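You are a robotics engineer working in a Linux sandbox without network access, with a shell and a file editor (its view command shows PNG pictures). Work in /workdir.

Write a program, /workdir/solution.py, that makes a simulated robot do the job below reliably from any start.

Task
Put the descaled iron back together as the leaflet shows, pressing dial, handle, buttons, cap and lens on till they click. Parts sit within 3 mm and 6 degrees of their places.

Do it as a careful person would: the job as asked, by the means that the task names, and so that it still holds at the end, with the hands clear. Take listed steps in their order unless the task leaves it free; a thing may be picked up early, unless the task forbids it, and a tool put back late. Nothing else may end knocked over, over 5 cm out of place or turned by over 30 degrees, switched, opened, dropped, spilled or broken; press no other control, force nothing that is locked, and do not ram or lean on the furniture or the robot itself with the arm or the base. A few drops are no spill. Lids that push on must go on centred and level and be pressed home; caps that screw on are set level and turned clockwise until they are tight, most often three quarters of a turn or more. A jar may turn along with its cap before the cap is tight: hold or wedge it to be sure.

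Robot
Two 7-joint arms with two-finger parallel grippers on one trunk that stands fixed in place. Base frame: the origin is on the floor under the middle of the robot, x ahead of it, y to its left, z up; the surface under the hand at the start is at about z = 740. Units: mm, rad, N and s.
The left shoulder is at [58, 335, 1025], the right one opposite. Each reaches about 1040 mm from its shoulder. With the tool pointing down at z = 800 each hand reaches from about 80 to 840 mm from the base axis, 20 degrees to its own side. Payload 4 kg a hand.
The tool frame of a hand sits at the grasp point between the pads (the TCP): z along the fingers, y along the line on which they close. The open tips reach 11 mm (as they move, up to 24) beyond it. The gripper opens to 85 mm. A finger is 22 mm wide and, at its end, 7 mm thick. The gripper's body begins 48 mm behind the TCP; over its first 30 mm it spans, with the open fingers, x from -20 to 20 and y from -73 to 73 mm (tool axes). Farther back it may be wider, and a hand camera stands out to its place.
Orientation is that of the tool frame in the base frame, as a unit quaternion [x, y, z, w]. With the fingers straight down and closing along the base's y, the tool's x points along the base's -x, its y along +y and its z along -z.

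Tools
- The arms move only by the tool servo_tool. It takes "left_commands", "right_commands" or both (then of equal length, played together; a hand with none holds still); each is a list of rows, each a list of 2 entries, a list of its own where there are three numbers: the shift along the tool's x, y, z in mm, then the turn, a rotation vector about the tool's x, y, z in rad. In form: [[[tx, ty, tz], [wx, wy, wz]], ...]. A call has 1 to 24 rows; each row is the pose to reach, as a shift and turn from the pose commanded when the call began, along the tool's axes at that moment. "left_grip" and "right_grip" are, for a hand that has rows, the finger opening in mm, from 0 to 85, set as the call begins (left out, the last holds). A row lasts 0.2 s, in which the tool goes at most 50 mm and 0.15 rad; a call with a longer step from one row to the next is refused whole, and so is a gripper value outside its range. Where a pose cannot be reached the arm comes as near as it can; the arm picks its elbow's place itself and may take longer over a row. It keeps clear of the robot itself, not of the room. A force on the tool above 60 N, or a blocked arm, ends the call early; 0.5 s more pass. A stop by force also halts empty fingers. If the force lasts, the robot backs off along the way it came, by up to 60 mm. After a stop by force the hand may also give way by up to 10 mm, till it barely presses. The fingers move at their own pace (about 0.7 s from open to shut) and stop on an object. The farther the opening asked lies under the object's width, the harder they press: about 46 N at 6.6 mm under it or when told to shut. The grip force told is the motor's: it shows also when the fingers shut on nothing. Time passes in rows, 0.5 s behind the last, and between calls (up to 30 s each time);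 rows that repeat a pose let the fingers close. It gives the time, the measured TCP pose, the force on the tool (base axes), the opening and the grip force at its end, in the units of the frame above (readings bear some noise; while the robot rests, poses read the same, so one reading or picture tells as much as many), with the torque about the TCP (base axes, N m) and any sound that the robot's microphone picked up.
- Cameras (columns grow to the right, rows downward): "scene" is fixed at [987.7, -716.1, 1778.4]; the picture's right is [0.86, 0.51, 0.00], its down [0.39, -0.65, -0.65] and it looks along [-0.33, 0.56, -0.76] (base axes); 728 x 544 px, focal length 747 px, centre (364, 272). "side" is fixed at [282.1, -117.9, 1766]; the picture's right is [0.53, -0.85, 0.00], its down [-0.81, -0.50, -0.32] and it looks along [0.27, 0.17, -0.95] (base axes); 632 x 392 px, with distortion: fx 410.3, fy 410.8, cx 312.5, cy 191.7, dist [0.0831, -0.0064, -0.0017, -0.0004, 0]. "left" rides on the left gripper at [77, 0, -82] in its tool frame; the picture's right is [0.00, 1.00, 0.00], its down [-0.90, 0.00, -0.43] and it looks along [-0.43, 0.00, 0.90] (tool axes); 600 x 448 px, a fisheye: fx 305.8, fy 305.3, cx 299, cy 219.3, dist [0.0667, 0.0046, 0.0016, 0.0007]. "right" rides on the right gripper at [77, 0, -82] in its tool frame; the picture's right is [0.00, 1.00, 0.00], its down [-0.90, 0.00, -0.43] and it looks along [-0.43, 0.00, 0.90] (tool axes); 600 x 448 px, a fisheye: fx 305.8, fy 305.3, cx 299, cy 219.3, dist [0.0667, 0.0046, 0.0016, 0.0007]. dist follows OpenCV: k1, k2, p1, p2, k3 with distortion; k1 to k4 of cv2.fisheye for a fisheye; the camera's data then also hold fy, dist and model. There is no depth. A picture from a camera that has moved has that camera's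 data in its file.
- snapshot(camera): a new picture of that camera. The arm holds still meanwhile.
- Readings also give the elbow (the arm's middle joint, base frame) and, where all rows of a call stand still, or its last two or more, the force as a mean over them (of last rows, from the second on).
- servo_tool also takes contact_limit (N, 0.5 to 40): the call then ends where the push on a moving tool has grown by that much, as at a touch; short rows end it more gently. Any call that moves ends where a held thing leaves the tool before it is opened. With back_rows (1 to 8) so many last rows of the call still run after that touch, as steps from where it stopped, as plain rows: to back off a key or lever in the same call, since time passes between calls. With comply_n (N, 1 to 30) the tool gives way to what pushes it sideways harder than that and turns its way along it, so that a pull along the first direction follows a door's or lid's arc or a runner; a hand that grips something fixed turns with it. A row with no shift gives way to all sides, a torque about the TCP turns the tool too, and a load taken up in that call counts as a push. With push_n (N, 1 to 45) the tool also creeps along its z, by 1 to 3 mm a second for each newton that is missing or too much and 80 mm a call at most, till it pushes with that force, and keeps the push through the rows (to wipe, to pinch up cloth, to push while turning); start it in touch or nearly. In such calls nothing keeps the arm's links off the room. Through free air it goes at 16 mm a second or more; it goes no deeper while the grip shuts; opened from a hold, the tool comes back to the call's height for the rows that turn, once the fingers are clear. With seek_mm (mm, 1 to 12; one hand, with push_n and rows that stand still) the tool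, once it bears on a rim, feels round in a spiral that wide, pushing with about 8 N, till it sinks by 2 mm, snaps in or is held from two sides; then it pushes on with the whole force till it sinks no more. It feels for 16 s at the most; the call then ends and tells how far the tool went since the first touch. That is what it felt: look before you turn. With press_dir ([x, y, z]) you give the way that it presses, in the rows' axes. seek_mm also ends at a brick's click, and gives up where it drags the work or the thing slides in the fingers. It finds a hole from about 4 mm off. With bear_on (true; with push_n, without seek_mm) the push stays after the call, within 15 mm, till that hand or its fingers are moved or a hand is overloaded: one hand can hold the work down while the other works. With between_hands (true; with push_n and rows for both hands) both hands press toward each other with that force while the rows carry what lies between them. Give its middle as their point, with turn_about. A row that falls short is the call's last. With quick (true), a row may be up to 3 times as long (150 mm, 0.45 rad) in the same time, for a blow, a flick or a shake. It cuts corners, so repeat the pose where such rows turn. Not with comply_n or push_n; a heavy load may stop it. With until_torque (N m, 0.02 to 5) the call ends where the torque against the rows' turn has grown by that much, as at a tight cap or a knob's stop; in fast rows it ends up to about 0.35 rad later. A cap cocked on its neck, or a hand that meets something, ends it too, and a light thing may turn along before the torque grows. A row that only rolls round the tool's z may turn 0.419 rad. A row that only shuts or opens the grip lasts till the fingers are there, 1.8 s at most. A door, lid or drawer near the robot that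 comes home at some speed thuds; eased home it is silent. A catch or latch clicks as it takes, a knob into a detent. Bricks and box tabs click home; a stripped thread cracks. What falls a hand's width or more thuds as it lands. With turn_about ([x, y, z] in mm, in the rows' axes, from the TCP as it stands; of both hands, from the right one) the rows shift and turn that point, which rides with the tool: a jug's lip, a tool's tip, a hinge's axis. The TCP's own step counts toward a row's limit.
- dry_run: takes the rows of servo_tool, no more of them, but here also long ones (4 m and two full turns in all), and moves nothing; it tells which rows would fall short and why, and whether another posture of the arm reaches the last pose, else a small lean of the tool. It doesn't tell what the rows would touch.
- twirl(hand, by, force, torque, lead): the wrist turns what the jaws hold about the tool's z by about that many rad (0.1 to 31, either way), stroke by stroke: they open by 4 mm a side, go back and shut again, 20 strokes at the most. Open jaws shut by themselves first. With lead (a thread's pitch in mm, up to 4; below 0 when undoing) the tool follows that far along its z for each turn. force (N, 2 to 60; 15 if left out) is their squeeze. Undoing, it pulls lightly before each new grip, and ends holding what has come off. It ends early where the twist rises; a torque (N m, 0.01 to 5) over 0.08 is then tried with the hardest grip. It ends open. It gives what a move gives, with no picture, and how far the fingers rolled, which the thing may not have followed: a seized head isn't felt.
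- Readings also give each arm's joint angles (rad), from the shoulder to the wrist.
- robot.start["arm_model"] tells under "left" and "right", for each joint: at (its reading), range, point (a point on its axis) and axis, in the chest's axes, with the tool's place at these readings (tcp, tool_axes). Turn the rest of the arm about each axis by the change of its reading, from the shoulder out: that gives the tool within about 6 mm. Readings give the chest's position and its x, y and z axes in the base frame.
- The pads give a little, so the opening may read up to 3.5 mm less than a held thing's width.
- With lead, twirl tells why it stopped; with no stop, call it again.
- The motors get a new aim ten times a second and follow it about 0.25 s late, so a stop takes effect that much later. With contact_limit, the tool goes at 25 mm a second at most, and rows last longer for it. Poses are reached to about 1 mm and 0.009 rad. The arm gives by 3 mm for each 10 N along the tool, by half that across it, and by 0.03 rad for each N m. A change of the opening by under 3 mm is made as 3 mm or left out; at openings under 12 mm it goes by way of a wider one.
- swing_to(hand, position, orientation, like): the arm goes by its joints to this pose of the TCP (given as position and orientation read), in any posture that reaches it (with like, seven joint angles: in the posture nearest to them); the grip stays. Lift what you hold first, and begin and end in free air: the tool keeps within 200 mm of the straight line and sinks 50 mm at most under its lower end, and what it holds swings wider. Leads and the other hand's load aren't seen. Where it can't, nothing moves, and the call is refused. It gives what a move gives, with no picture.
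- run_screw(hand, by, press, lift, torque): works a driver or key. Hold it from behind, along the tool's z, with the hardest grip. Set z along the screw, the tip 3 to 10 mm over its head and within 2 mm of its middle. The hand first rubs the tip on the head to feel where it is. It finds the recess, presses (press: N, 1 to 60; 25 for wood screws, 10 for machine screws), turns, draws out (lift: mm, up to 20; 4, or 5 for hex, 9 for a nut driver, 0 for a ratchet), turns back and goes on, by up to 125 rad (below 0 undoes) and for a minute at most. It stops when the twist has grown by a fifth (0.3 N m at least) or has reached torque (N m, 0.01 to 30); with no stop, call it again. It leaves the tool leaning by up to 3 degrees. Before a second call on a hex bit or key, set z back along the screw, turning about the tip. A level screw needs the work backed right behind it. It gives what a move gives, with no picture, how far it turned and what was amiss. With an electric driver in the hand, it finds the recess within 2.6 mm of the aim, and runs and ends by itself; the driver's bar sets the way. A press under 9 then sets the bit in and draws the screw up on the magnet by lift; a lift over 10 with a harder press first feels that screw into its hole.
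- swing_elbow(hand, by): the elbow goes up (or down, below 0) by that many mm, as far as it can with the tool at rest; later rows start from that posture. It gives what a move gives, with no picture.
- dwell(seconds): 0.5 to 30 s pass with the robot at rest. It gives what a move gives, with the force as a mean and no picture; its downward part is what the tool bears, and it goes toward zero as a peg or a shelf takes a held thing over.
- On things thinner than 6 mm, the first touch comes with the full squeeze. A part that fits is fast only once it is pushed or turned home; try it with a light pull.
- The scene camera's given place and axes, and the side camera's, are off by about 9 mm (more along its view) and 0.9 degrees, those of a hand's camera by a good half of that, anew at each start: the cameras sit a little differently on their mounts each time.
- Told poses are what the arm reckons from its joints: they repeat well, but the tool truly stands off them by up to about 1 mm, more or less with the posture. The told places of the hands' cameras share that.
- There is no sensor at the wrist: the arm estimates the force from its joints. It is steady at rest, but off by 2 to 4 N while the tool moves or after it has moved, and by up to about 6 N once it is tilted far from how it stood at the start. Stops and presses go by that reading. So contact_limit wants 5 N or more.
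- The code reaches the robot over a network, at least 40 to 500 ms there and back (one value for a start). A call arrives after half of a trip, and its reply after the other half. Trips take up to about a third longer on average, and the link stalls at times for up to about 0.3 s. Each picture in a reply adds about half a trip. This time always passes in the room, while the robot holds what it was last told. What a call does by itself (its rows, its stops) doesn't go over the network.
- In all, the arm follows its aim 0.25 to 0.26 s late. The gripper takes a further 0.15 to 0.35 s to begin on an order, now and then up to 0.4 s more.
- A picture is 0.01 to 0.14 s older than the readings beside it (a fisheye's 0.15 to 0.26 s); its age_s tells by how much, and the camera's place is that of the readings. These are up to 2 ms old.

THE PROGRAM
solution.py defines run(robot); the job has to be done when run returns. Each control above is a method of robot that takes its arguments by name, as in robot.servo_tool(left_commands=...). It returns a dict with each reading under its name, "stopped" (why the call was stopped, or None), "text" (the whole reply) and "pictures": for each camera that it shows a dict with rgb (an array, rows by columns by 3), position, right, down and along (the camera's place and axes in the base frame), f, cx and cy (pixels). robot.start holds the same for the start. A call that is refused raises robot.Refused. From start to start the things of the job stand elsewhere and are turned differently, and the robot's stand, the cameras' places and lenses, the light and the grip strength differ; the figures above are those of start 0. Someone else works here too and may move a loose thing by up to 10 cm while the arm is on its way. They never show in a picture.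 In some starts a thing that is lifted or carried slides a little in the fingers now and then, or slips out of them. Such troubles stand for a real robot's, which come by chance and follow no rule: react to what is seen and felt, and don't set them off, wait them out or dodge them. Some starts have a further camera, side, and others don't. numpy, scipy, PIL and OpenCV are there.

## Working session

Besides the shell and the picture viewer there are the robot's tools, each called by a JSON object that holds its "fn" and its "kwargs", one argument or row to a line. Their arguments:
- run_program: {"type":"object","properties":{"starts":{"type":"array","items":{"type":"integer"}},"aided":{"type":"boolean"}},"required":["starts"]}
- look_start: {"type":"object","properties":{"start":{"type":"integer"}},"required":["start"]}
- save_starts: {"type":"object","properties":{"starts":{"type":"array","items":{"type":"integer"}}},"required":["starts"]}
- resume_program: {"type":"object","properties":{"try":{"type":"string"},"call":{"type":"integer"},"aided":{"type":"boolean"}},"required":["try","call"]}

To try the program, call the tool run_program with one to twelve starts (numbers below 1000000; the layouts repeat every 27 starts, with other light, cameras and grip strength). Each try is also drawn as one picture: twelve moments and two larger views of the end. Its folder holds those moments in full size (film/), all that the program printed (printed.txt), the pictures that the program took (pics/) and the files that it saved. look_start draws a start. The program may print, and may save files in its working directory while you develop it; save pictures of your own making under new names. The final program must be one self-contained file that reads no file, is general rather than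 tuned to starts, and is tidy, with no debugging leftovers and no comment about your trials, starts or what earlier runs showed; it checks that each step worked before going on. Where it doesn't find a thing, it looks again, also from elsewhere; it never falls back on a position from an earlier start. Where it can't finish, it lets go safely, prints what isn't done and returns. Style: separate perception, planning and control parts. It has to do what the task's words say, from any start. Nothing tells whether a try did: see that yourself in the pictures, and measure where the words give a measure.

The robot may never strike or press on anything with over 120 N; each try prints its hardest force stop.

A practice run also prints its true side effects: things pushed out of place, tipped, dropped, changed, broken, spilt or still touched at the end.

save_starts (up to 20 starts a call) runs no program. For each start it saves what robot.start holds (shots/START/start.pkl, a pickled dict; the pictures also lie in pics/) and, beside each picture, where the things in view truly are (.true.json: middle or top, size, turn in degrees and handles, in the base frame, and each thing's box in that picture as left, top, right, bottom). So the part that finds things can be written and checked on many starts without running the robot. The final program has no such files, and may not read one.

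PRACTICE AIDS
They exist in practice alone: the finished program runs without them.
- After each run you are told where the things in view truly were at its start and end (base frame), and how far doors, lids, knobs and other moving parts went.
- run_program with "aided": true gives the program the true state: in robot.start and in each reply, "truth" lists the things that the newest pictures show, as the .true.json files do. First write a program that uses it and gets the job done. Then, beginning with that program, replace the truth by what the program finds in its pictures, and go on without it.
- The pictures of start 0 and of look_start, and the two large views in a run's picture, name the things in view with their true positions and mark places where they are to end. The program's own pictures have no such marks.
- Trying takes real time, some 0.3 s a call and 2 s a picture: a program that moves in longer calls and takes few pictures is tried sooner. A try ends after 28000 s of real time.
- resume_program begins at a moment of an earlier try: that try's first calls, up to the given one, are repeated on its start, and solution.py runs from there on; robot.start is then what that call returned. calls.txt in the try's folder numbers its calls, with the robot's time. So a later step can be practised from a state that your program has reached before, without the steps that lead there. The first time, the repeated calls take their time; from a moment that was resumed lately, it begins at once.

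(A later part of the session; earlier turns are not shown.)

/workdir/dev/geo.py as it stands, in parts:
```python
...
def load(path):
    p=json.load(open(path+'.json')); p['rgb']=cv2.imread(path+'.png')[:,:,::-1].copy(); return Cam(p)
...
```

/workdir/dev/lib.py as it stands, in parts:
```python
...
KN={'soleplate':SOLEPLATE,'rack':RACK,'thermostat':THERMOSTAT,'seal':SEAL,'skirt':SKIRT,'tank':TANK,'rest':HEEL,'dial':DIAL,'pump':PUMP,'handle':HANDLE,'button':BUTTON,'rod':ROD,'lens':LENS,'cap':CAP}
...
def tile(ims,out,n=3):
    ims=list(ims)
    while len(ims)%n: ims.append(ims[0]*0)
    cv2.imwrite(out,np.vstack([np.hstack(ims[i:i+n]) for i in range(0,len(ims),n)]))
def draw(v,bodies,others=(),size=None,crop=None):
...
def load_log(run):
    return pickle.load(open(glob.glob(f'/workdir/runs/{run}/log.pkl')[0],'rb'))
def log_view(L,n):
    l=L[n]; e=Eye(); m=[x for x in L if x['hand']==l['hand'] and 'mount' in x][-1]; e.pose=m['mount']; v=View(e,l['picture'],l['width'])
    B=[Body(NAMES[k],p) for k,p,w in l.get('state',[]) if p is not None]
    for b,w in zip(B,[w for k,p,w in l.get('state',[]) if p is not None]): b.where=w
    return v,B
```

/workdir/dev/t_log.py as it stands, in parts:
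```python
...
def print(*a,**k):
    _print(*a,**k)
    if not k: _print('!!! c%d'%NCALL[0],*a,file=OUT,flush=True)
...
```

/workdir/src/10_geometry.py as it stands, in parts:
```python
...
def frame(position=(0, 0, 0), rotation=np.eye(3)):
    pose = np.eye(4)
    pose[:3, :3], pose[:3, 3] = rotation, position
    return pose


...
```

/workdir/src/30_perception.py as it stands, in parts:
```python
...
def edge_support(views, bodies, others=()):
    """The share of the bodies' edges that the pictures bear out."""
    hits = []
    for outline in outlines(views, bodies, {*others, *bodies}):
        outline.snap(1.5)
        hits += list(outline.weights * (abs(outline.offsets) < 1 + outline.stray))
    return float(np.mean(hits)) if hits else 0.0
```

```bash
cd /workdir; cat src/32_search* src/40_reach*; cat dev/x/head.py; cat dev/lib.py; cat dev/s2.py; nproc; free -g
```

```text
# ======================================================================================
# Perception: finding things by their colour and outline
# ======================================================================================

CELL = 2.0
WORK_AREA = np.array([[320.0, -580.0], [940.0, 580.0]])
TABLE_SPREAD = (0.2, 0.04, 0.05)
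LEAST_MATCH, LEAST_SUPPORT, LEAST_SCORE = 0.12, 0.28, 0.65


def level_grid(area, z, cell=CELL):
    """Points on a level plane, indexed by x and then y."""
    x, y = np.mgrid[area[0, 0]:area[1, 0]:cell, area[0, 1]:area[1, 1]:cell]
    return np.stack([x, y, np.full(x.shape, z)], axis=-1)


def around(pose, distance):
    return pose[:2, 3] + np.array([[-distance], [distance]])


def measure_table_tint(views):
    """The table's colour as this camera shows it: the middle one of all that it sees there."""
    tints = []
    for view in views:
        points = apply(inverse(view.eye.world(view)), level_grid(WORK_AREA + [[100], [-90]], TABLE, 10).reshape(-1, 3))
        column, row = view.project(points[view.unhidden(points, ())]).astype(int).T
        tints.append(view.tint[row, column])
    return np.median(np.vstack(tints), axis=0)


def bell(offsets, spread):
    return np.exp(-0.5 * ((offsets / np.float32(spread)) ** 2).sum(-1))


@lru_cache(32)
def tableness(view):
    """How well each pixel matches the table around it, whose sheen and shade vary from place to place."""
    small = cv2.resize(view.tint, None, fx=0.25, fy=0.25, interpolation=cv2.INTER_AREA)
    local = view.eye.table_tint
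    for spread in ((0.5, 0.12, 0.2), (0.25, 0.06, 0.08)):
        weight = bell(small - local, spread)[..., None]
        blurred = cv2.GaussianBlur(np.dstack([small * weight, weight]), (0, 0), 7)
        local = (blurred[..., :3] + 0.01 * view.eye.table_tint) / (blurred[..., 3:] + 0.01)
    return bell(view.tint - cv2.resize(local, view.tint.shape[1::-1]), TABLE_SPREAD)


def likeness(view, look):
    """How much more each pixel looks like the thing than like the table."""
    saturated = np.minimum((view.eye.table_tint + np.float32(look.tint)) @ np.linalg.inv(TO_TINT), 0) @ TO_TINT
    thing = bell(view.tint - saturated, look.spread)
    return thing / (thing + 3 * tableness(view) + 0.15)


def mosaic(views, look, points, known):
    """The likeness at points of a level plane, averaged over the views that see them."""
    total, weights = np.zeros((2, *points.shape[:2]), np.float32)
    for view in views:
        local = apply(inverse(view.eye.world(view)), points)
        pixels = view.project(local)
        weight = sample(view.unexplained(known), pixels) * view.contains(pixels) * (300 / np.linalg.norm(local, axis=-1)) ** 3
        total += weight * sample(likeness(view, look), pixels)
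        weights += weight
    return total / (weights + 0.02)


def stencil(kind, yaw):
    """Weights that favour the thing's footprint and penalise a band around it."""
    half = int((kind.shape.reach + 16) / CELL)
    inside = np.zeros((2 * half + 1,) * 2, np.uint8)
    for solid in kind.shape.solids[:1 if kind is LEAFLET else None]:
        if solid.low[0, 2] <= kind.look.height:
            outline = (solid.low @ rot_z(yaw).T)[:, 1::-1] / CELL + half
            cv2.fillConvexPoly(inside, np.rint(outline).astype(np.int32), 1)
    apart = cv2.distanceTransform(1 - inside, cv2.DIST_L2, 3) * CELL
    band = (apart > 4) & (apart < 15)
    return (inside / inside.sum() - band / band.sum()).astype(np.float32)


def candidates(kind, look, views, area, floor, known):
    """Level poses at which colour and footprint match, from the five likeliest places, each with its match."""
    pad = int((kind.shape.reach + 16) / CELL)
    points = level_grid(area + [[-pad * CELL], [pad * CELL]], floor + look.height)
    picture = mosaic(views, look, points, known)
    steps = 1 if kind.turns == ANY_WAY else int(np.clip(kind.shape.reach / 4, 12, 30)) * 2 // kind.turns
    yaws = np.arange(steps) * 2 * np.pi / kind.turns / steps
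    match = np.stack([cv2.filter2D(picture, -1, stencil(kind, yaw))[pad:-pad, pad:-pad].ravel() for yaw in yaws])
    places = points[pad:-pad, pad:-pad, :2].reshape(-1, 2)
    for _ in range(5):
        near = np.linalg.norm(places - places[match.max(0).argmax()], axis=1) < 12 + kind.shape.reach / 3
        peaks = match[:, near].max(1)
        enough = np.maximum(max(0.7 * peaks.max(), LEAST_MATCH), 0.92 * np.maximum(np.roll(peaks, 1), np.roll(peaks, -1)))
        for k in np.argsort(-peaks):
            if peaks[k] > enough[k]:
                yield level(*places[near][match[k, near].argmax()], floor, yaws[k]), peaks[k]
        match[:, near] = -1


def best_views(body, views, known, count=3):
    """The nearest views that show most of the body."""
    corners = body.kind.shape.corners[::3]
    shares = [view.unhidden(apply(view.pose_of(body), corners), known).mean() for view in views]
    shown = [view for view, share in zip(views, shares) if share > 0.75 * max(shares)]
    return sorted(shown, key=lambda view: np.linalg.norm(view.pose_of(body)[:3, 3]))[:count]


def find(group, views, known, area=WORK_AREA, floor=TABLE):
    """Looks for the group's first body, which carries the others, and puts it there. Tells whether it was found."""
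    body, best_pose, best_score = group[0], group[0].pose, 0.0
    look = BUILT_UP if any(part.kind is SKIRT for part in group[1:]) else body.kind.look
    play = {part: FIXED for part in group} | {body: play_of(body, ON_TABLE)}
    for pose, match in candidates(body.kind, look, views, area, floor, known):
        if match + 0.85 < best_score:
            continue
        body.pose, supports, changes = pose, [], []
        for view in best_views(body, views, known):
            body.pose = pose
            fit([view], play, known, (14, 7, 3, 2))
            supports.append(edge_support([view], group, known))
            changes.append(untwist(inverse(pose) @ body.pose))
        if supports and np.mean(supports) > LEAST_SUPPORT and match + np.mean(supports) > best_score:
            best_pose, best_score = pose @ twist(np.median(changes, axis=0)), match + np.mean(supports)
    body.pose = best_pose
    return best_score > LEAST_SCORE


# ======================================================================================
# Planning: the arms' reach and paths
# ======================================================================================

SIDE = {"left": 1.0, "right": -1.0}
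SHOULDER = {hand: np.array([58.0, 335.0 * SIDE[hand], 1025.0]) for hand in HANDS}
UPPER_ARM, FOREARM, WRIST_TO_TCP = 420.8, 314.3, 309.5
MAX_STRETCH = 724.0
TURNING_RADIUS = 520.0
CLEAR_OF_ALL = TABLE + 145


def wrist_offset(hand, tool):
    return tool[:3, 3] - WRIST_TO_TCP * tool[:3, 2] - SHOULDER[hand]


def joint_angles(hand, tool):
    """The joint angles with the elbow up, or None beyond the arm's reach. The right arm mirrors the left."""
    mirror = np.diag([1.0, SIDE[hand], 1.0])
    wrist, axes = mirror @ wrist_offset(hand, tool), mirror @ tool[:3, :3] @ mirror
    stretch = np.linalg.norm(wrist)
    if not 260 < stretch <= MAX_STRETCH + 0.5:
        return None
    along = wrist / stretch
    raised = np.arccos((UPPER_ARM ** 2 + stretch ** 2 - FOREARM ** 2) / (2 * UPPER_ARM * stretch))
    upper = along * np.cos(raised) + unit(UP - along * along[2]) * np.sin(raised)
    angles, link = [], np.eye(3)
    for direction in (upper, (wrist - UPPER_ARM * upper) / FOREARM, axes[:, 2]):
        x, y, z = link.T @ direction
        angles += [np.arctan2(y, x), np.arccos(np.clip(z, -1, 1))]
        link = link @ rot_z(angles[-2]) @ rot_y(angles[-1])
    x, y, _ = link.T @ axes[:, 0]
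    return np.array([-angles[0], *angles[1:], np.arctan2(-y, -x)])


def within_reach(hand, tool):
    """The pose, drawn level toward the shoulder as far as needed."""
    offset = wrist_offset(hand, tool)
    excess = np.hypot(*offset[:2]) - np.sqrt(MAX_STRETCH ** 2 - offset[2] ** 2)
    return shifted(tool, *(-max(excess, 0) * unit(offset[:2])))


def at_height(pose, z):
    return shifted(pose, z=z - pose[2, 3])


def between(start, end, count=None):
    """Poses along the straight line, close enough to be rows of a servo call."""
    step = untwist(inverse(start) @ end)
    count = count or int(max(np.linalg.norm(step[:3]) / 45, np.linalg.norm(step[3:]) / 0.14)) + 1
    return [start @ twist(step * (k + 1) / count) for k in range(count)]


def heading(hand, tool, last_joint):
    """The tool's yaw, counted in such a way that it never jumps while the last joint keeps within its range."""
    offset = wrist_offset(hand, tool)
    about = np.arctan2(offset[1], offset[0]) + SIDE[hand] * (np.pi - last_joint)
    return about + wrap(np.arctan2(-tool[0, 1], tool[1, 1]) - about)


def flight(hand, start, last_joint, goal, cruise):
    """Waypoints up from the start, round the shoulder at the cruising height, and down onto the goal."""
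    turn = heading(hand, goal, joint_angles(hand, goal)[6]) - heading(hand, start, last_joint)
    ends = [at_height(pose, max(pose[2, 3], cruise)) for pose in (start, goal)]
    offsets = [pose[:2, 3] - SHOULDER[hand][:2] for pose in ends]
    polar = np.array([[np.hypot(*offset), np.arctan2(offset[1], offset[0]), pose[2, 3]] for offset, pose in zip(offsets, ends)])
    if abs(turn) > 0.3 or abs(polar[1, 1] - polar[0, 1]) > 0.3:
        polar[:, 0] = np.minimum(polar[:, 0], TURNING_RADIUS)
    tilt = untwist(frame(rotation=(rot_z(turn) @ start[:3, :3]).T @ goal[:3, :3]))
    count = int(max(np.hypot(turn, np.linalg.norm(tilt)) / 0.13, np.linalg.norm((polar[1] - polar[0]) * (1, 560, 1)) / 42)) + 1
    arc = []
    for share in np.linspace(0, 1, count + 1):
        radius, bearing, z = polar[0] + share * (polar[1] - polar[0])
        place = SHOULDER[hand] * (1, 1, 0) + (radius * np.cos(bearing), radius * np.sin(bearing), z)
        arc.append(frame(place, rot_z(share * turn) @ start[:3, :3]) @ twist(share * tilt))
    return [within_reach(hand, pose) for pose in between(start, ends[0]) + arc + [ends[1]] + between(ends[1], goal)]


def route(hand, start, last_joint, goal, load, obstacles):
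    """The lowest flight on which the hand and its load (points in the tool frame) pass over the obstacles."""
    points = np.vstack([gripper_at(0).corners, gripper_at(85).corners, CAMERA_AND_WRIST.points, load])
    hang = -min((points @ pose[2, :3]).min() for pose in (start, goal))
    options = []
    for extra in (0, 50, 100, 150):
        waypoints = flight(hand, start, last_joint, goal, CLEAR_OF_ALL + hang + extra)
        swept = np.vstack([apply(pose, points) for pose in waypoints if pose[2, 3] > CLEAR_OF_ALL + hang - 1])
        gaps = [body.kind.shape.distance(apply(inverse(body.world()), swept)).min() for body in obstacles]
        options.append((min(gaps + [20]), waypoints))
    return max(options, key=lambda option: option[0])[1]
import numpy as np
from scipy.spatial.transform import Rotation
np.set_printoptions(suppress=True,precision=1,linewidth=200)
class X:
    def __init__(s,robot,hand,yaw):
        s.r=robot; s.h=hand; s.rep=robot.start; s.aim=s.pos(); s.R=Rotation.from_quat(s.rep[hand+'_orientation']).as_matrix()
        s.I=Rotation.from_euler('z',yaw,degrees=True).as_matrix(); s.p0=s.pos(); s.f0=s.F(); s.snap=False
    def pos(s): return np.array(s.rep[s.h+'_position'],float)
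    def F(s): return np.array(s.rep[s.h+'_contact_force'],float)
    def go(s,*targets,tag='',quiet=False,**k):
        "targets in the iron's axes from p0"
        rows=[[(s.R.T@(s.p0+s.I@np.array(t,float)-s.aim)).tolist(),[0,0,0]] for t in targets]
        s.rep=s.r.servo_tool(**{s.h+'_commands':rows},**k); s.aim=s.p0+s.I@np.array(targets[-1],float)
        if s.rep['stopped'] or 'commanded pose' in s.rep['text']: s.aim=s.pos()
        h=[l for l in s.rep['text'].split('\n') if l.startswith('heard')]; s.snap|=bool(h)
        if not quiet or h: print(tag,np.array(targets[-1]),'p',s.I.T@(s.pos()-s.p0),'F',(s.I.T@(s.F()-s.f0)).round(),*h,(s.rep['stopped'] or '')[-60:-40])
        return s.I.T@(s.pos()-s.p0)
    def touch(s,x,y=0,up=12):
        p=s.I.T@(s.pos()-s.p0)
        s.go((p[0],p[1],up),quiet=True); s.go(*[(p[0]+(x-p[0])*k/4,y,up) for k in (1,2,3,4,4)],(x,y,7),(x,y,7),quiet=True)
        return s.go((x,y,3),(x,y,-1),(x,y,-6),contact_limit=6,quiet=True)[2]
    def press(s,x,y,zs,k=(0,-0.2)):
        for z in zs:
            s.go(*[(x+k[0]*z,y+k[1]*z,-z)]*4,tag='press')
            if s.snap: break
        s.go((x,y,-10),(x,y,0),(x,y,3),quiet=True)
import glob,pickle,sys,time
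for _f in sorted(glob.glob('/workdir/src/*.py')): exec(compile(open(_f).read() ,_f,'exec'))
np.set_printoptions(suppress=True,linewidth=170,precision=2)
KN={'soleplate':SOLEPLATE,'rack':RACK,'thermostat':THERMOSTAT,'seal':SEAL,'skirt':SKIRT,'tank':TANK,'rest':HEEL,'dial':DIAL,'pump':PUMP,'handle':HANDLE,'button':BUTTON,'rod':ROD,'lens':LENS,'cap':CAP}
def truth_bodies(T):
    out=[]
    for t in T:
        k=KN.get(t['name'].split()[-1])
        if k is None: continue
        if any(b.kind is k and np.linalg.norm(b.pose[:2,3]-t['centre'][:2])<8 for b in out): continue
        out.append(Body(k,level(*t['centre'][:2],t['foot_top_z'][0],np.radians(t['yaw']))@frame((76*(k is RACK),0,0))))
    return out
def survey_data(s):
    L,T=pickle.load(open(glob.glob(f'/workdir/runs/00[89]_start{s}/log.pkl')[0],'rb'))
    eyes={h:Eye() for h in HANDS}
    return eyes,[View(eyes[h],p,w) for h,p,w in L],truth_bodies(T)
def tile(ims,out,n=3):
    ims=list(ims)
    while len(ims)%n: ims.append(ims[0]*0)
    cv2.imwrite(out,np.vstack([np.hstack(ims[i:i+n]) for i in range(0,len(ims),n)]))
def draw(v,bodies,others=(),size=None,crop=None):
    O=outlines([v],bodies,{*others,*bodies}); im=(v.rgb[:,:,::-1]*255).astype('u1')
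    uv=np.vstack([o.pixels for o in O]) if O else np.zeros((0,2))
    if size is None: A=np.array([[1.,0,0],[0,1,0]]); sz=(600,448)
    else:
        u=uv if crop is None else v.project(apply(v.pose_of(crop),crop.kind.shape.corners))
        if not len(u): return np.zeros((size,size,3),'u1')
        lo,hi=u.min(0),u.max(0); c=(lo+hi)/2; s=size/((hi-lo).max()*1.15+(30 if crop else 0)); A=np.array([[s,0,size/2-s*c[0]],[0,s,size/2-s*c[1]]]); sz=(size,size)
    im=cv2.warpAffine(im,A,sz,flags=cv2.INTER_CUBIC)
    for u in uv@A[:,:2].T+A[:,2]: cv2.circle(im,tuple((u*16).round().astype(int)),10,(255,0,255),-1,cv2.LINE_AA,4)
    return im
NAMES={k.name:k for k in [*KN.values(),LEAFLET]}
def load_log(run):
    return pickle.load(open(glob.glob(f'/workdir/runs/{run}/log.pkl')[0],'rb'))
def log_view(L,n):
    l=L[n]; e=Eye(); m=[x for x in L if x['hand']==l['hand'] and 'mount' in x][-1]; e.pose=m['mount']; v=View(e,l['picture'],l['width'])
    B=[Body(NAMES[k],p) for k,p,w in l.get('state',[]) if p is not None]
    for b,w in zip(B,[w for k,p,w in l.get('state',[]) if p is not None]): b.where=w
    return v,B
exec(open('/workdir/dev/lib.py').read())
# crops around a kind: run:views kind
import os; SZ=int(os.environ.get("SZ",400)); NC=int(os.environ.get("NC",3)); ims=[]
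for a in sys.argv[2:]:
    run,ns=a.split(':'); L=load_log(run)
    for n in map(int,ns.split(',')):
        v,B=log_view(L,n); h=[b for b in B if b.kind.name.startswith(sys.argv[1])]
        im=draw(v,B,size=SZ,crop=h[-1]); cv2.putText(im,f'{run} {n}',(3,15),0,.5,(0,0,255),1); ims.append(im)
tile(ims,'/workdir/v/a.png',min(len(ims),NC))
2
               total        used        free      shared  buff/cache   available
Mem:               3           0           3           0           0           3
Swap:              0           0           0
```

```bash
cd /workdir; cat > dev/q1.py <<'E'
exec(open('/workdir/dev/lib.py').read())
for s in range(14):
    L,T=pickle.load(open(glob.glob(f'/workdir/runs/00[89]_start{s}/log.pkl')[0],'rb'))
    d={t['name'].split()[-1]:t for t in T}
    print(s,' '.join('%s %d,%d/%d'%(k[:4],*d[k]['centre'][:2],d[k]['yaw']) for k in ('soleplate','rest','thermostat','skirt','tank','handle','dial','cap') if k in d))
print(d['rest'], d['thermostat'], d['dial'])
E
python3 dev/q1.py; ls runs; ls runs/018_start3; ls dev dev/x
```

```text
0 sole 656,58/-92 rest 714,461/-117 ther 630,-149/-167 skir 662,266/-2 tank 744,-214/159 hand 482,342/94 dial 530,-163/136 cap 780,-52/98
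1 sole 650,113/98 rest 755,494/180 ther 562,-108/-128 skir 675,339/-21 tank 728,-80/84 hand 506,385/95 dial 805,-217/-131 cap 458,159/25
2 sole 630,146/102 rest 713,422/20 ther 481,-284/66 skir 598,481/88 tank 699,-97/-28 hand 464,509/-103 dial 647,-258/-126 cap 890,-75/66
3 sole 718,99/-81 rest 549,469/146 ther 648,-260/99 skir 682,322/6 tank 537,-299/163 hand 485,315/113 dial 819,-170/-179 cap 556,182/20
4 sole 613,102/-111 rest 533,473/100 ther 587,-251/70 skir 585,347/7 tank 614,-128/51 hand 394,363/-95 dial 492,-211/21 cap 492,-328/-154
5 sole 623,-71/39 rest 573,341/73 ther 463,-375/100 skir 616,190/-2 tank 695,-396/-114 hand 457,174/85 dial 587,-415/178 cap 497,-249/95
6 sole 727,55/-81 rest 904,328/-26 ther 510,-159/-132 skir 692,283/-1 tank 642,-198/131 hand 519,318/81 dial 596,-315/112 cap 770,-332/116
7 sole 569,86/-25 rest 539,423/41 ther 498,-253/170 skir 574,290/7 tank 571,-84/161 hand 382,397/79 dial 597,-201/-129 cap 446,-66/-22
8 sole 611,-9/-176 rest 557,386/-149 ther 492,-220/11 skir 578,165/9 tank 676,-234/11 hand 759,295/-176 dial 565,-289/-23 cap 555,-372/108
9 sole 571,29/145 rest 609,371/1 ther 598,-312/87 skir 548,225/-6 tank 399,-228/-83 hand 433,378/-171 dial 506,-128/-95 cap 633,-189/-126
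10 sole 660,81/95 rest 650,462/-89 ther 474,-304/-121 skir 698,309/-11 tank 755,-126/112 hand 516,388/-78 dial 522,-97/-109 cap 623,-171/87
11 sole 631,-41/-99 rest 707,322/-173 ther 760,-477/18 skir 676,165/0 tank 619,-465/-155 hand 456,311/-122 dial 502,-250/33 cap 750,-142/-85
12 sole 696,59/87 rest 777,359/83 ther 401,-252/-38 skir 598,357/-95 tank 546,32/-166 hand 493,265/92 dial 673,-147/129 cap 506,-293/31
13 sole 552,119/-94 rest 626,452/-12 ther 460,-172/-110 skir 564,306/0 tank 615,-111/-105 hand 463,420/13 dial 700,-229/-11 cap 499,-258/168
{'name': 'white heel rest', 'centre': [626.0, 452.0, 772.0], 'size': [38.0, 95.0, 65.0], 'yaw': -12.0, 'tilt': 0, 'foot_top_z': [740.0, 805.0]} {'name': 'cream thermostat', 'centre': [460.0, -172.0, 759.0], 'size': [36.0, 26.0, 38.0], 'yaw': -110.0, 'tilt': 0, 'foot_top_z': [740.0, 778.0]} {'name': 'yellow heat dial', 'centre': [700.0, -229.0, 747.0], 'size': [54.0, 54.0, 15.0], 'yaw': -11.0, 'tilt': 0, 'foot_top_z': [740.0, 755.0]}
002_start1
003_start1
004_start1
005_start1
006_start13
007_start13
008_start0
008_start2
009_start1
009_start10
009_start11
009_start12
009_start13
009_start3
009_start4
009_start5
009_start6
009_start7
009_start8
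009_start9
010_start13
011_start13
012_start0
012_start1
012_start13
012_start2
013_start0
014_start0
015_start0
016_start0
016_start2
016_start3
017_start0
018_start1
018_start13
018_start2
018_start3
018_start5
018_start6
019_start3
020_start3
021_start3
022_start3
calls.txt
film
film.png
log.pkl
log.txt
pics
printed.txt
solution.py
dev:
60_job_v2.py
ba0.py
base.py
c1.py
c2.py
cal.pkl
cal3.pkl
col.py
col2.py
d1.py
d2.py
d3.py
d4.py
d5.py
d6.py
d7.py
d8.py
d9.py
e1.py
e2.py
e3.py
e4.py
e5.py
eng.py
f1.py
f2.py
f3.py
f4.py
f5.py
fit.pkl
fitm.py
geo.py
h1.py
h2.py
h3.py
h4.py
hd.py
hd2.py
hd3.py
he13.pkl
leaf.py
lib.py
o1.py
o2.py
o3.py
p1.py
p2.py
p3.py
p4.py
p5.py
q1.py
s1.py
s2.py
sc.py
sheet.py
src_v2
src_v3
t_aided.py
t_log.py
t_survey.py
t_x.py
x

dev/x:
head.py
```

```bash
cd /workdir; grep -n "^##\|!!!\|PRESS\|STOCK" runs/018_start3/log.txt | cut -c1-230 | head -60
```

```text
2:STOCK [0, 11] 73s dial 818,-170/0 skir 683,322/5 sole 717,98/-81 hand 484,315/112 leaf 857,6/-8 tank 537,-300/162 heel 889,271/172 rack 473,-35/-105 seal 598,102/0 butt 742,-73/0 butt 580,-49/0 ther 647,-260/98 lens 649,-140/0 c
3:## thermostat right cost15 tilt-28 early2 c34 t60
20:  PRESS thermostat x0 gap0.4 click False left tilt-7 c55
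21:## seal left cost2 tilt-14 early0 c66 t146
44:  PRESS seal x0 gap0.2 click False left tilt-14 c91
45:## skirt left cost20 tilt-7 early6 c100 t193
62:  PRESS skirt x-5 gap0.5 click False left tilt-14 c122
63:## tank right cost5 tilt-21 early0 c132 t248
69:!!! c142 Setback: the right arm stopped in row 2 (right hand): the held thing left the tool; the commanded pose is now the measured one.
70:STOCK [32, 41] 20s dial 818,-170/0 sole 717,98/-81 hand 484,315/112 leaf 858,5/-8 tank 542,-297/163 heel 548,469/145 rack 473,-35/-105 butt 743,-73/0 butt 580,-48/0 lens 649,-140/0 cap 555,182/0
71:## tank right cost5 tilt-21 early0 c176 t329
91:  PRESS tank x-8 gap0.5 click False left tilt-14 c201
92:## heel rest left cost0 tilt-7 early0 c212 t416
117:  PRESS heel rest x0 gap0.8 click False left tilt-7 c240
118:!!! c249 Setback: no hand can take the dial to its seat.
119:STOCK [54, 63] 49s dial 818,-170/0 sole 717,97/-81 hand 484,315/112 leaf 873,113/-8 rack 472,-35/-105 butt 742,-73/0 butt 580,-48/0 lens 649,-140/0 cap 555,182/0
120:## dial right cost3 tilt-21 early0 c282 t540
129:## dial left cost2 tilt-7 early0 c301 t602
154:  PRESS dial x0 gap0.9 click True left tilt-14 c327
155:## pump left cost1 tilt-14 early0 c339 t663
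177:  PRESS pump x0 gap1.0 click False left tilt-14 c363
178:## pump left cost1 tilt-14 early0 c372 t712
200:  PRESS pump x0 gap0.2 click False left tilt-7 c395
201:## handle left cost4 tilt-14 early0 c405 t764
223:!!! c439 Setback: the left arm stopped in row 4 (left hand): the arm was blocked; the commanded pose is now the measured one.
237:STOCK [92, 101] 82s sole 719,97/-81 leaf 891,230/-8 rack 472,-34/-105 butt 743,-73/0 butt 580,-48/0 lens 649,-140/0 cap 555,182/0
250:!!! c487 Setback: the left arm stopped in row 4 (left hand): the arm was blocked; the commanded pose is now the measured one.
262:STOCK [103, 112] 82s sole 719,97/-81 leaf 891,230/-8 rack 472,-34/-105 butt 742,-73/0 butt 580,-48/0 lens 649,-140/0 cap 555,182/0
275:!!! c533 Setback: the left arm stopped in row 4 (left hand): the arm was blocked; the commanded pose is now the measured one.
287:STOCK [114, 123] 65s sole 720,97/-81 leaf 891,230/-8 rack 472,-34/-105 butt 743,-73/0 butt 580,-48/0 lens 649,-140/0 cap 555,182/0
301:!!! c580 Setback: the left arm stopped in row 4 (left hand): the arm was blocked; the commanded pose is now the measured one.
313:STOCK [125, 134] 66s sole 721,97/-81 leaf 891,230/-8 rack 472,-34/-105 butt 743,-73/0 butt 580,-48/0 lens 649,-140/0 cap 555,182/0
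327:!!! c627 Setback: the left arm stopped in row 4 (left hand): the arm was blocked; the commanded pose is now the measured one.
329:!!! c630 Not done: handle, button, button, rod, lens, cap.
```

```bash
cd /workdir; cat > dev/q1.py <<'E'
exec(open('/workdir/dev/lib.py').read())
for s in range(14):
    L,T=pickle.load(open(glob.glob(f'/workdir/runs/00[89]_start{s}/log.pkl')[0],'rb'))
    print(s,[(t['name'],t['centre'],t['yaw']) for t in T if t['name'].split()[-1] not in KN])
E
python3 dev/q1.py; for s in 1 2 3 5 6 13; do echo $s; grep -o "leaf [^ ]*\|heel [-0-9][^ ]*" runs/018_start$s/log.txt | tr '\n' ' '; echo; done; cat dev/d4.py
```

```text
0 []
1 []
2 [('leaflet', [925.0, 259.0, 873.0], -77.0), ('leaflet', [925.0, 259.0, 873.0], -77.0)]
3 []
4 [('lint roller', [960.0, -420.0, 766.0], -76.0), ('leaflet', [851.0, 39.0, 873.0], -82.0), ('leaflet', [851.0, 39.0, 873.0], -82.0), ('leaflet', [851.0, 39.0, 873.0], -82.0), ('lint roller', [960.0, -420.0, 766.0], -76.0), ('mug', [960.0, 600.0, 787.0], 50.0), ('leaflet', [851.0, 39.0, 873.0], -82.0), ('leaflet', [851.0, 39.0, 873.0], -82.0), ('mug', [960.0, 600.0, 787.0], 50.0)]
5 [('leaflet', [897.0, -90.0, 873.0], -79.0)]
6 []
7 [('lint roller', [960.0, -420.0, 766.0], -76.0), ('lint roller', [960.0, -420.0, 766.0], -76.0), ('leaflet', [841.0, 230.0, 873.0], -99.0), ('leaflet', [841.0, 230.0, 873.0], -99.0), ('leaflet', [841.0, 230.0, 873.0], -99.0), ('leaflet', [841.0, 230.0, 873.0], -99.0)]
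8 [('leaflet', [894.0, 18.0, 873.0], -91.0), ('leaflet', [894.0, 18.0, 873.0], -91.0)]
9 [('leaflet', [861.0, -26.0, 873.0], -89.0), ('leaflet', [861.0, -26.0, 873.0], -89.0), ('leaflet', [861.0, -26.0, 873.0], -89.0), ('mug', [960.0, 500.0, 787.0], 50.0), ('leaflet', [861.0, -26.0, 873.0], -89.0), ('leaflet', [861.0, -26.0, 873.0], -89.0), ('mug', [960.0, 500.0, 787.0], 50.0)]
10 []
11 []
12 [('leaflet', [890.0, 66.0, 873.0], -85.0), ('leaflet', [890.0, 66.0, 873.0], -85.0)]
13 [('lint roller', [960.0, -420.0, 766.0], -76.0), ('lint roller', [960.0, -420.0, 766.0], -76.0), ('leaflet', [824.0, 151.0, 873.0], -94.0), ('leaflet', [824.0, 151.0, 873.0], -94.0), ('leaflet', [824.0, 151.0, 873.0], -94.0), ('leaflet', [824.0, 151.0, 873.0], -94.0), ('leaflet', [824.0, 151.0, 873.0], -94.0)]
1
leaf 856,179/-1 heel 756,493/0 leaf 855,178/-1 leaf 855,178/-1 leaf 855,179/-1 leaf 854,179/-1 
2
leaf 850,239/13 heel 714,422/19 
3
leaf 857,6/-8 heel 889,271/172 leaf 858,5/-8 heel 548,469/145 leaf 873,113/-8 leaf 891,230/-8 leaf 891,230/-8 leaf 891,230/-8 leaf 891,230/-8 
5
leaf 820,-103/10 heel 576,342/72 
6
leaf 926,-48/13 heel 904,327/153 leaf 926,-48/13 heel 904,327/153 leaf 927,-47/13 leaf 926,-46/13 leaf 927,-48/13 leaf 927,-47/13 
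13
leaf 745,154/-4 heel 624,451/168 
exec(open('/workdir/dev/lib.py').read())
cal=pickle.load(open('/workdir/dev/cal.pkl','rb'))
for s in map(int,sys.argv[1:]):
    t0=time.time(); eyes,V,B=survey_data(s); b=Bench(list(eyes.values())); b.take_stock(V); out=[]
    for t in b.things:
        if t.kind is LEAFLET: out.append('leaf %s'%(None if t.pose is None else (t.pose[:2,3].round().tolist(),round(np.degrees(yaw_of(t.pose)))),)); continue
        if t.chain()[-1].pose is None: out.append(t.kind.name+' MISSING'); continue
        T=min([x for x in B if x.kind is t.kind],key=lambda x:np.linalg.norm((x.pose-t.world())[:2,3])); d=np.linalg.norm((T.pose-t.world())[:2,3])
        a=0 if t.kind.turns==ANY_WAY else abs(np.degrees(wrap((yaw_of(T.pose)-yaw_of(t.world()))*t.kind.turns)/t.kind.turns))
        if d>2.2 or a>2: out.append('%s %.1f mm %.0f deg'%(t.kind.name,d,a))
    print(s,'%ds'%(time.time()-t0),'dM %.1f'%max(np.linalg.norm((eyes[h].pose-cal[s][0][h])[:3,3]) for h in HANDS),out,flush=True)
```

View /workdir/runs/018_start3/film.png

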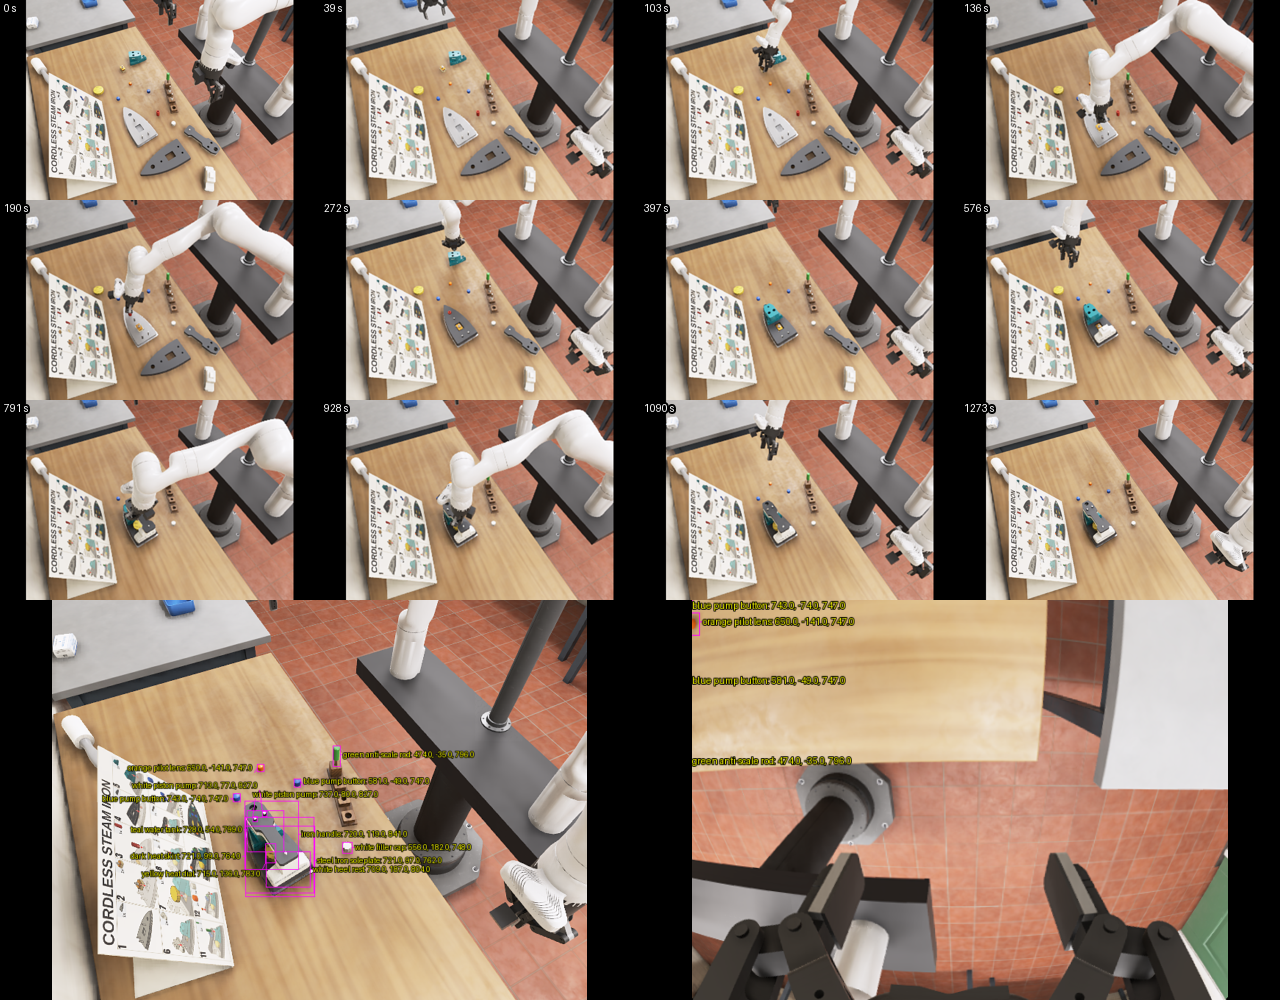

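```bash
cd /workdir; cat > dev/q2.py <<'E'
exec(open('/workdir/dev/lib.py').read())
run=sys.argv[1]; L=load_log(run); ims=[]
for n in map(int,sys.argv[2].split(',')):
    v,B=log_view(L,n); im=draw(v,[b for b in B if b.kind in (LEAFLET,HEEL)],B); cv2.putText(im,str(n),(3,15),0,.5,(0,0,255),1); ims.append(cv2.resize(im,None,fx=.7,fy=.7,interpolation=cv2.INTER_AREA))
tile(ims,'/workdir/v/a.png',3)
E
python3 dev/q2.py 018_start3 0,1,2,3,4,5,7,8,9
```

```text
(no output)
```

View /workdir/v/a.png

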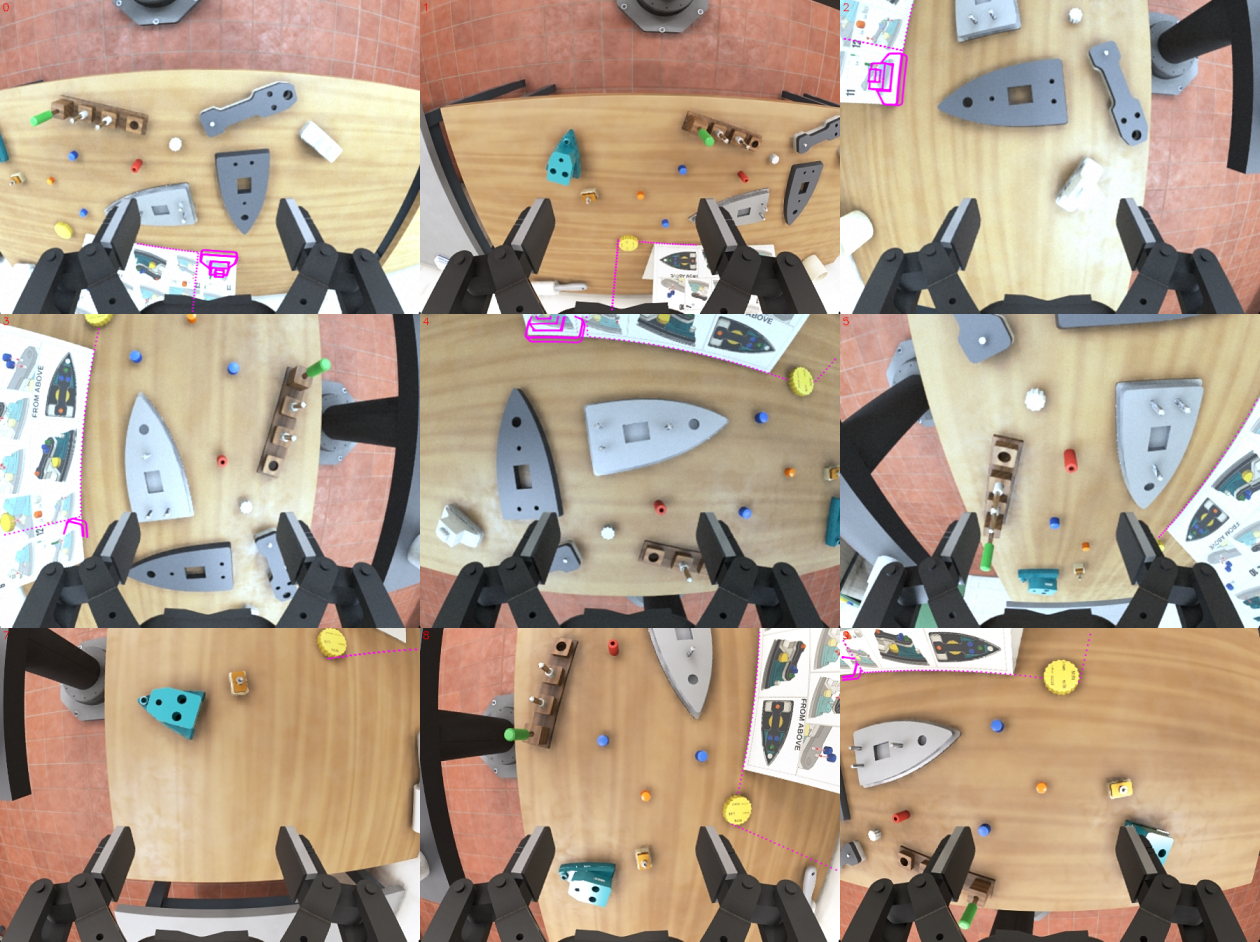

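```bash
cd /workdir; rm -rf dev/src_v3b; cp -r src dev/src_v3b; cat > dev/q3.py <<'E'
exec(open('/workdir/dev/lib.py').read())
def sets():
    L=load_log('018_start3')
    for a,b in ((0,11),(54,63),(92,101)):
        VB=[log_view(L,n) for n in range(a,b+1)]; yield '3:%d'%a,[v for v,B in VB],VB[0][1]
    for r in ('018_start1','018_start2','018_start5','018_start6','018_start13','017_start0'):
        L=load_log(r); VB=[log_view(L,n) for n in range(12)]; yield r,[v for v,B in VB],VB[0][1]
for name,V,B in sets():
    leaf=[b for b in B if b.kind is LEAFLET][0]; known=[b for b in B if b.kind in LANDMARKS]; p=leaf.pose; t0=time.time(); S=[]
    ys=np.arange(-200,201,8)
    for y in ys:
        leaf.pose=p@frame((0,y,0)); S.append(edge_support(V,[leaf],known))
    k=np.argmax(S); print(name,'%.0fs'%(time.time()-t0),ys[k],(p@frame((80,ys[k],0)))[:2,3].round(),(100*np.array(S)).round().astype(int).tolist())
E
python3 dev/q3.py
```

```text
3:0 1s 104 [953.  97.] [24, 26, 26, 21, 25, 27, 26, 29, 28, 30, 32, 32, 34, 34, 36, 38, 36, 41, 41, 44, 46, 46, 47, 47, 47, 50, 51, 50, 52, 50, 52, 54, 54, 52, 53, 55, 56, 56, 73, 58, 54, 55, 52, 53, 54, 53, 52, 51, 51, 48, 48]
3:54 1s 0 [953. 102.] [39, 40, 41, 42, 45, 46, 46, 47, 46, 49, 49, 49, 55, 52, 51, 52, 52, 53, 54, 53, 54, 53, 56, 58, 61, 63, 57, 56, 54, 52, 54, 54, 54, 52, 51, 49, 47, 48, 50, 48, 51, 51, 40, 40, 40, 43, 42, 38, 40, 40, 37]
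3:92 1s -120 [953. 100.] [49, 49, 50, 51, 53, 54, 55, 57, 58, 63, 64, 62, 56, 56, 54, 55, 55, 53, 52, 53, 50, 50, 48, 48, 46, 51, 50, 41, 41, 40, 43, 43, 40, 38, 41, 38, 39, 37, 34, 33, 28, 29, 28, 28, 30, 25, 28, 26, 23, 25, 23]
018_start1 1s 0 [936. 177.] [25, 24, 24, 22, 25, 23, 24, 24, 24, 25, 25, 25, 27, 26, 25, 25, 24, 26, 24, 24, 23, 23, 23, 26, 27, 39, 25, 23, 24, 23, 23, 22, 23, 20, 18, 18, 17, 17, 17, 16, 16, 21, 11, 10, 11, 11, 9, 11, 10, 10, 10]
018_start2 1s 0 [928. 257.] [35, 36, 38, 39, 41, 41, 42, 42, 41, 44, 42, 42, 44, 45, 45, 46, 46, 48, 44, 46, 46, 48, 48, 51, 51, 60, 56, 49, 49, 48, 49, 52, 53, 54, 55, 55, 51, 51, 52, 53, 52, 52, 49, 48, 49, 49, 47, 46, 45, 45, 46]
018_start5 1s 0 [899. -89.] [28, 29, 28, 31, 29, 31, 30, 32, 31, 31, 33, 33, 34, 36, 36, 36, 36, 34, 34, 34, 36, 38, 40, 43, 42, 51, 41, 40, 39, 40, 40, 40, 40, 38, 37, 35, 34, 31, 33, 32, 30, 29, 26, 26, 25, 25, 23, 22, 22, 22, 21]
018_start6 1s 0 [1004.  -30.] [41, 41, 42, 41, 44, 45, 48, 48, 49, 51, 50, 51, 52, 55, 55, 55, 55, 56, 54, 55, 56, 58, 57, 59, 56, 70, 60, 58, 57, 56, 58, 54, 54, 53, 50, 49, 47, 47, 47, 46, 43, 47, 42, 41, 40, 38, 36, 35, 33, 33, 32]
018_start13 1s 0 [825. 149.] [18, 20, 20, 20, 22, 21, 24, 23, 23, 25, 25, 27, 28, 27, 28, 27, 28, 29, 29, 28, 29, 29, 29, 31, 31, 38, 35, 33, 33, 32, 32, 34, 34, 33, 31, 33, 34, 33, 32, 30, 30, 34, 31, 29, 28, 30, 29, 30, 31, 29, 27]
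017_start0 1s 8 [922. 120.] [31, 33, 34, 34, 33, 37, 35, 35, 35, 36, 36, 37, 37, 37, 37, 39, 39, 37, 39, 37, 38, 38, 37, 38, 41, 41, 45, 40, 36, 36, 35, 35, 34, 33, 31, 30, 29, 29, 29, 28, 28, 28, 28, 23, 23, 23, 23, 20, 21, 19, 19]
```

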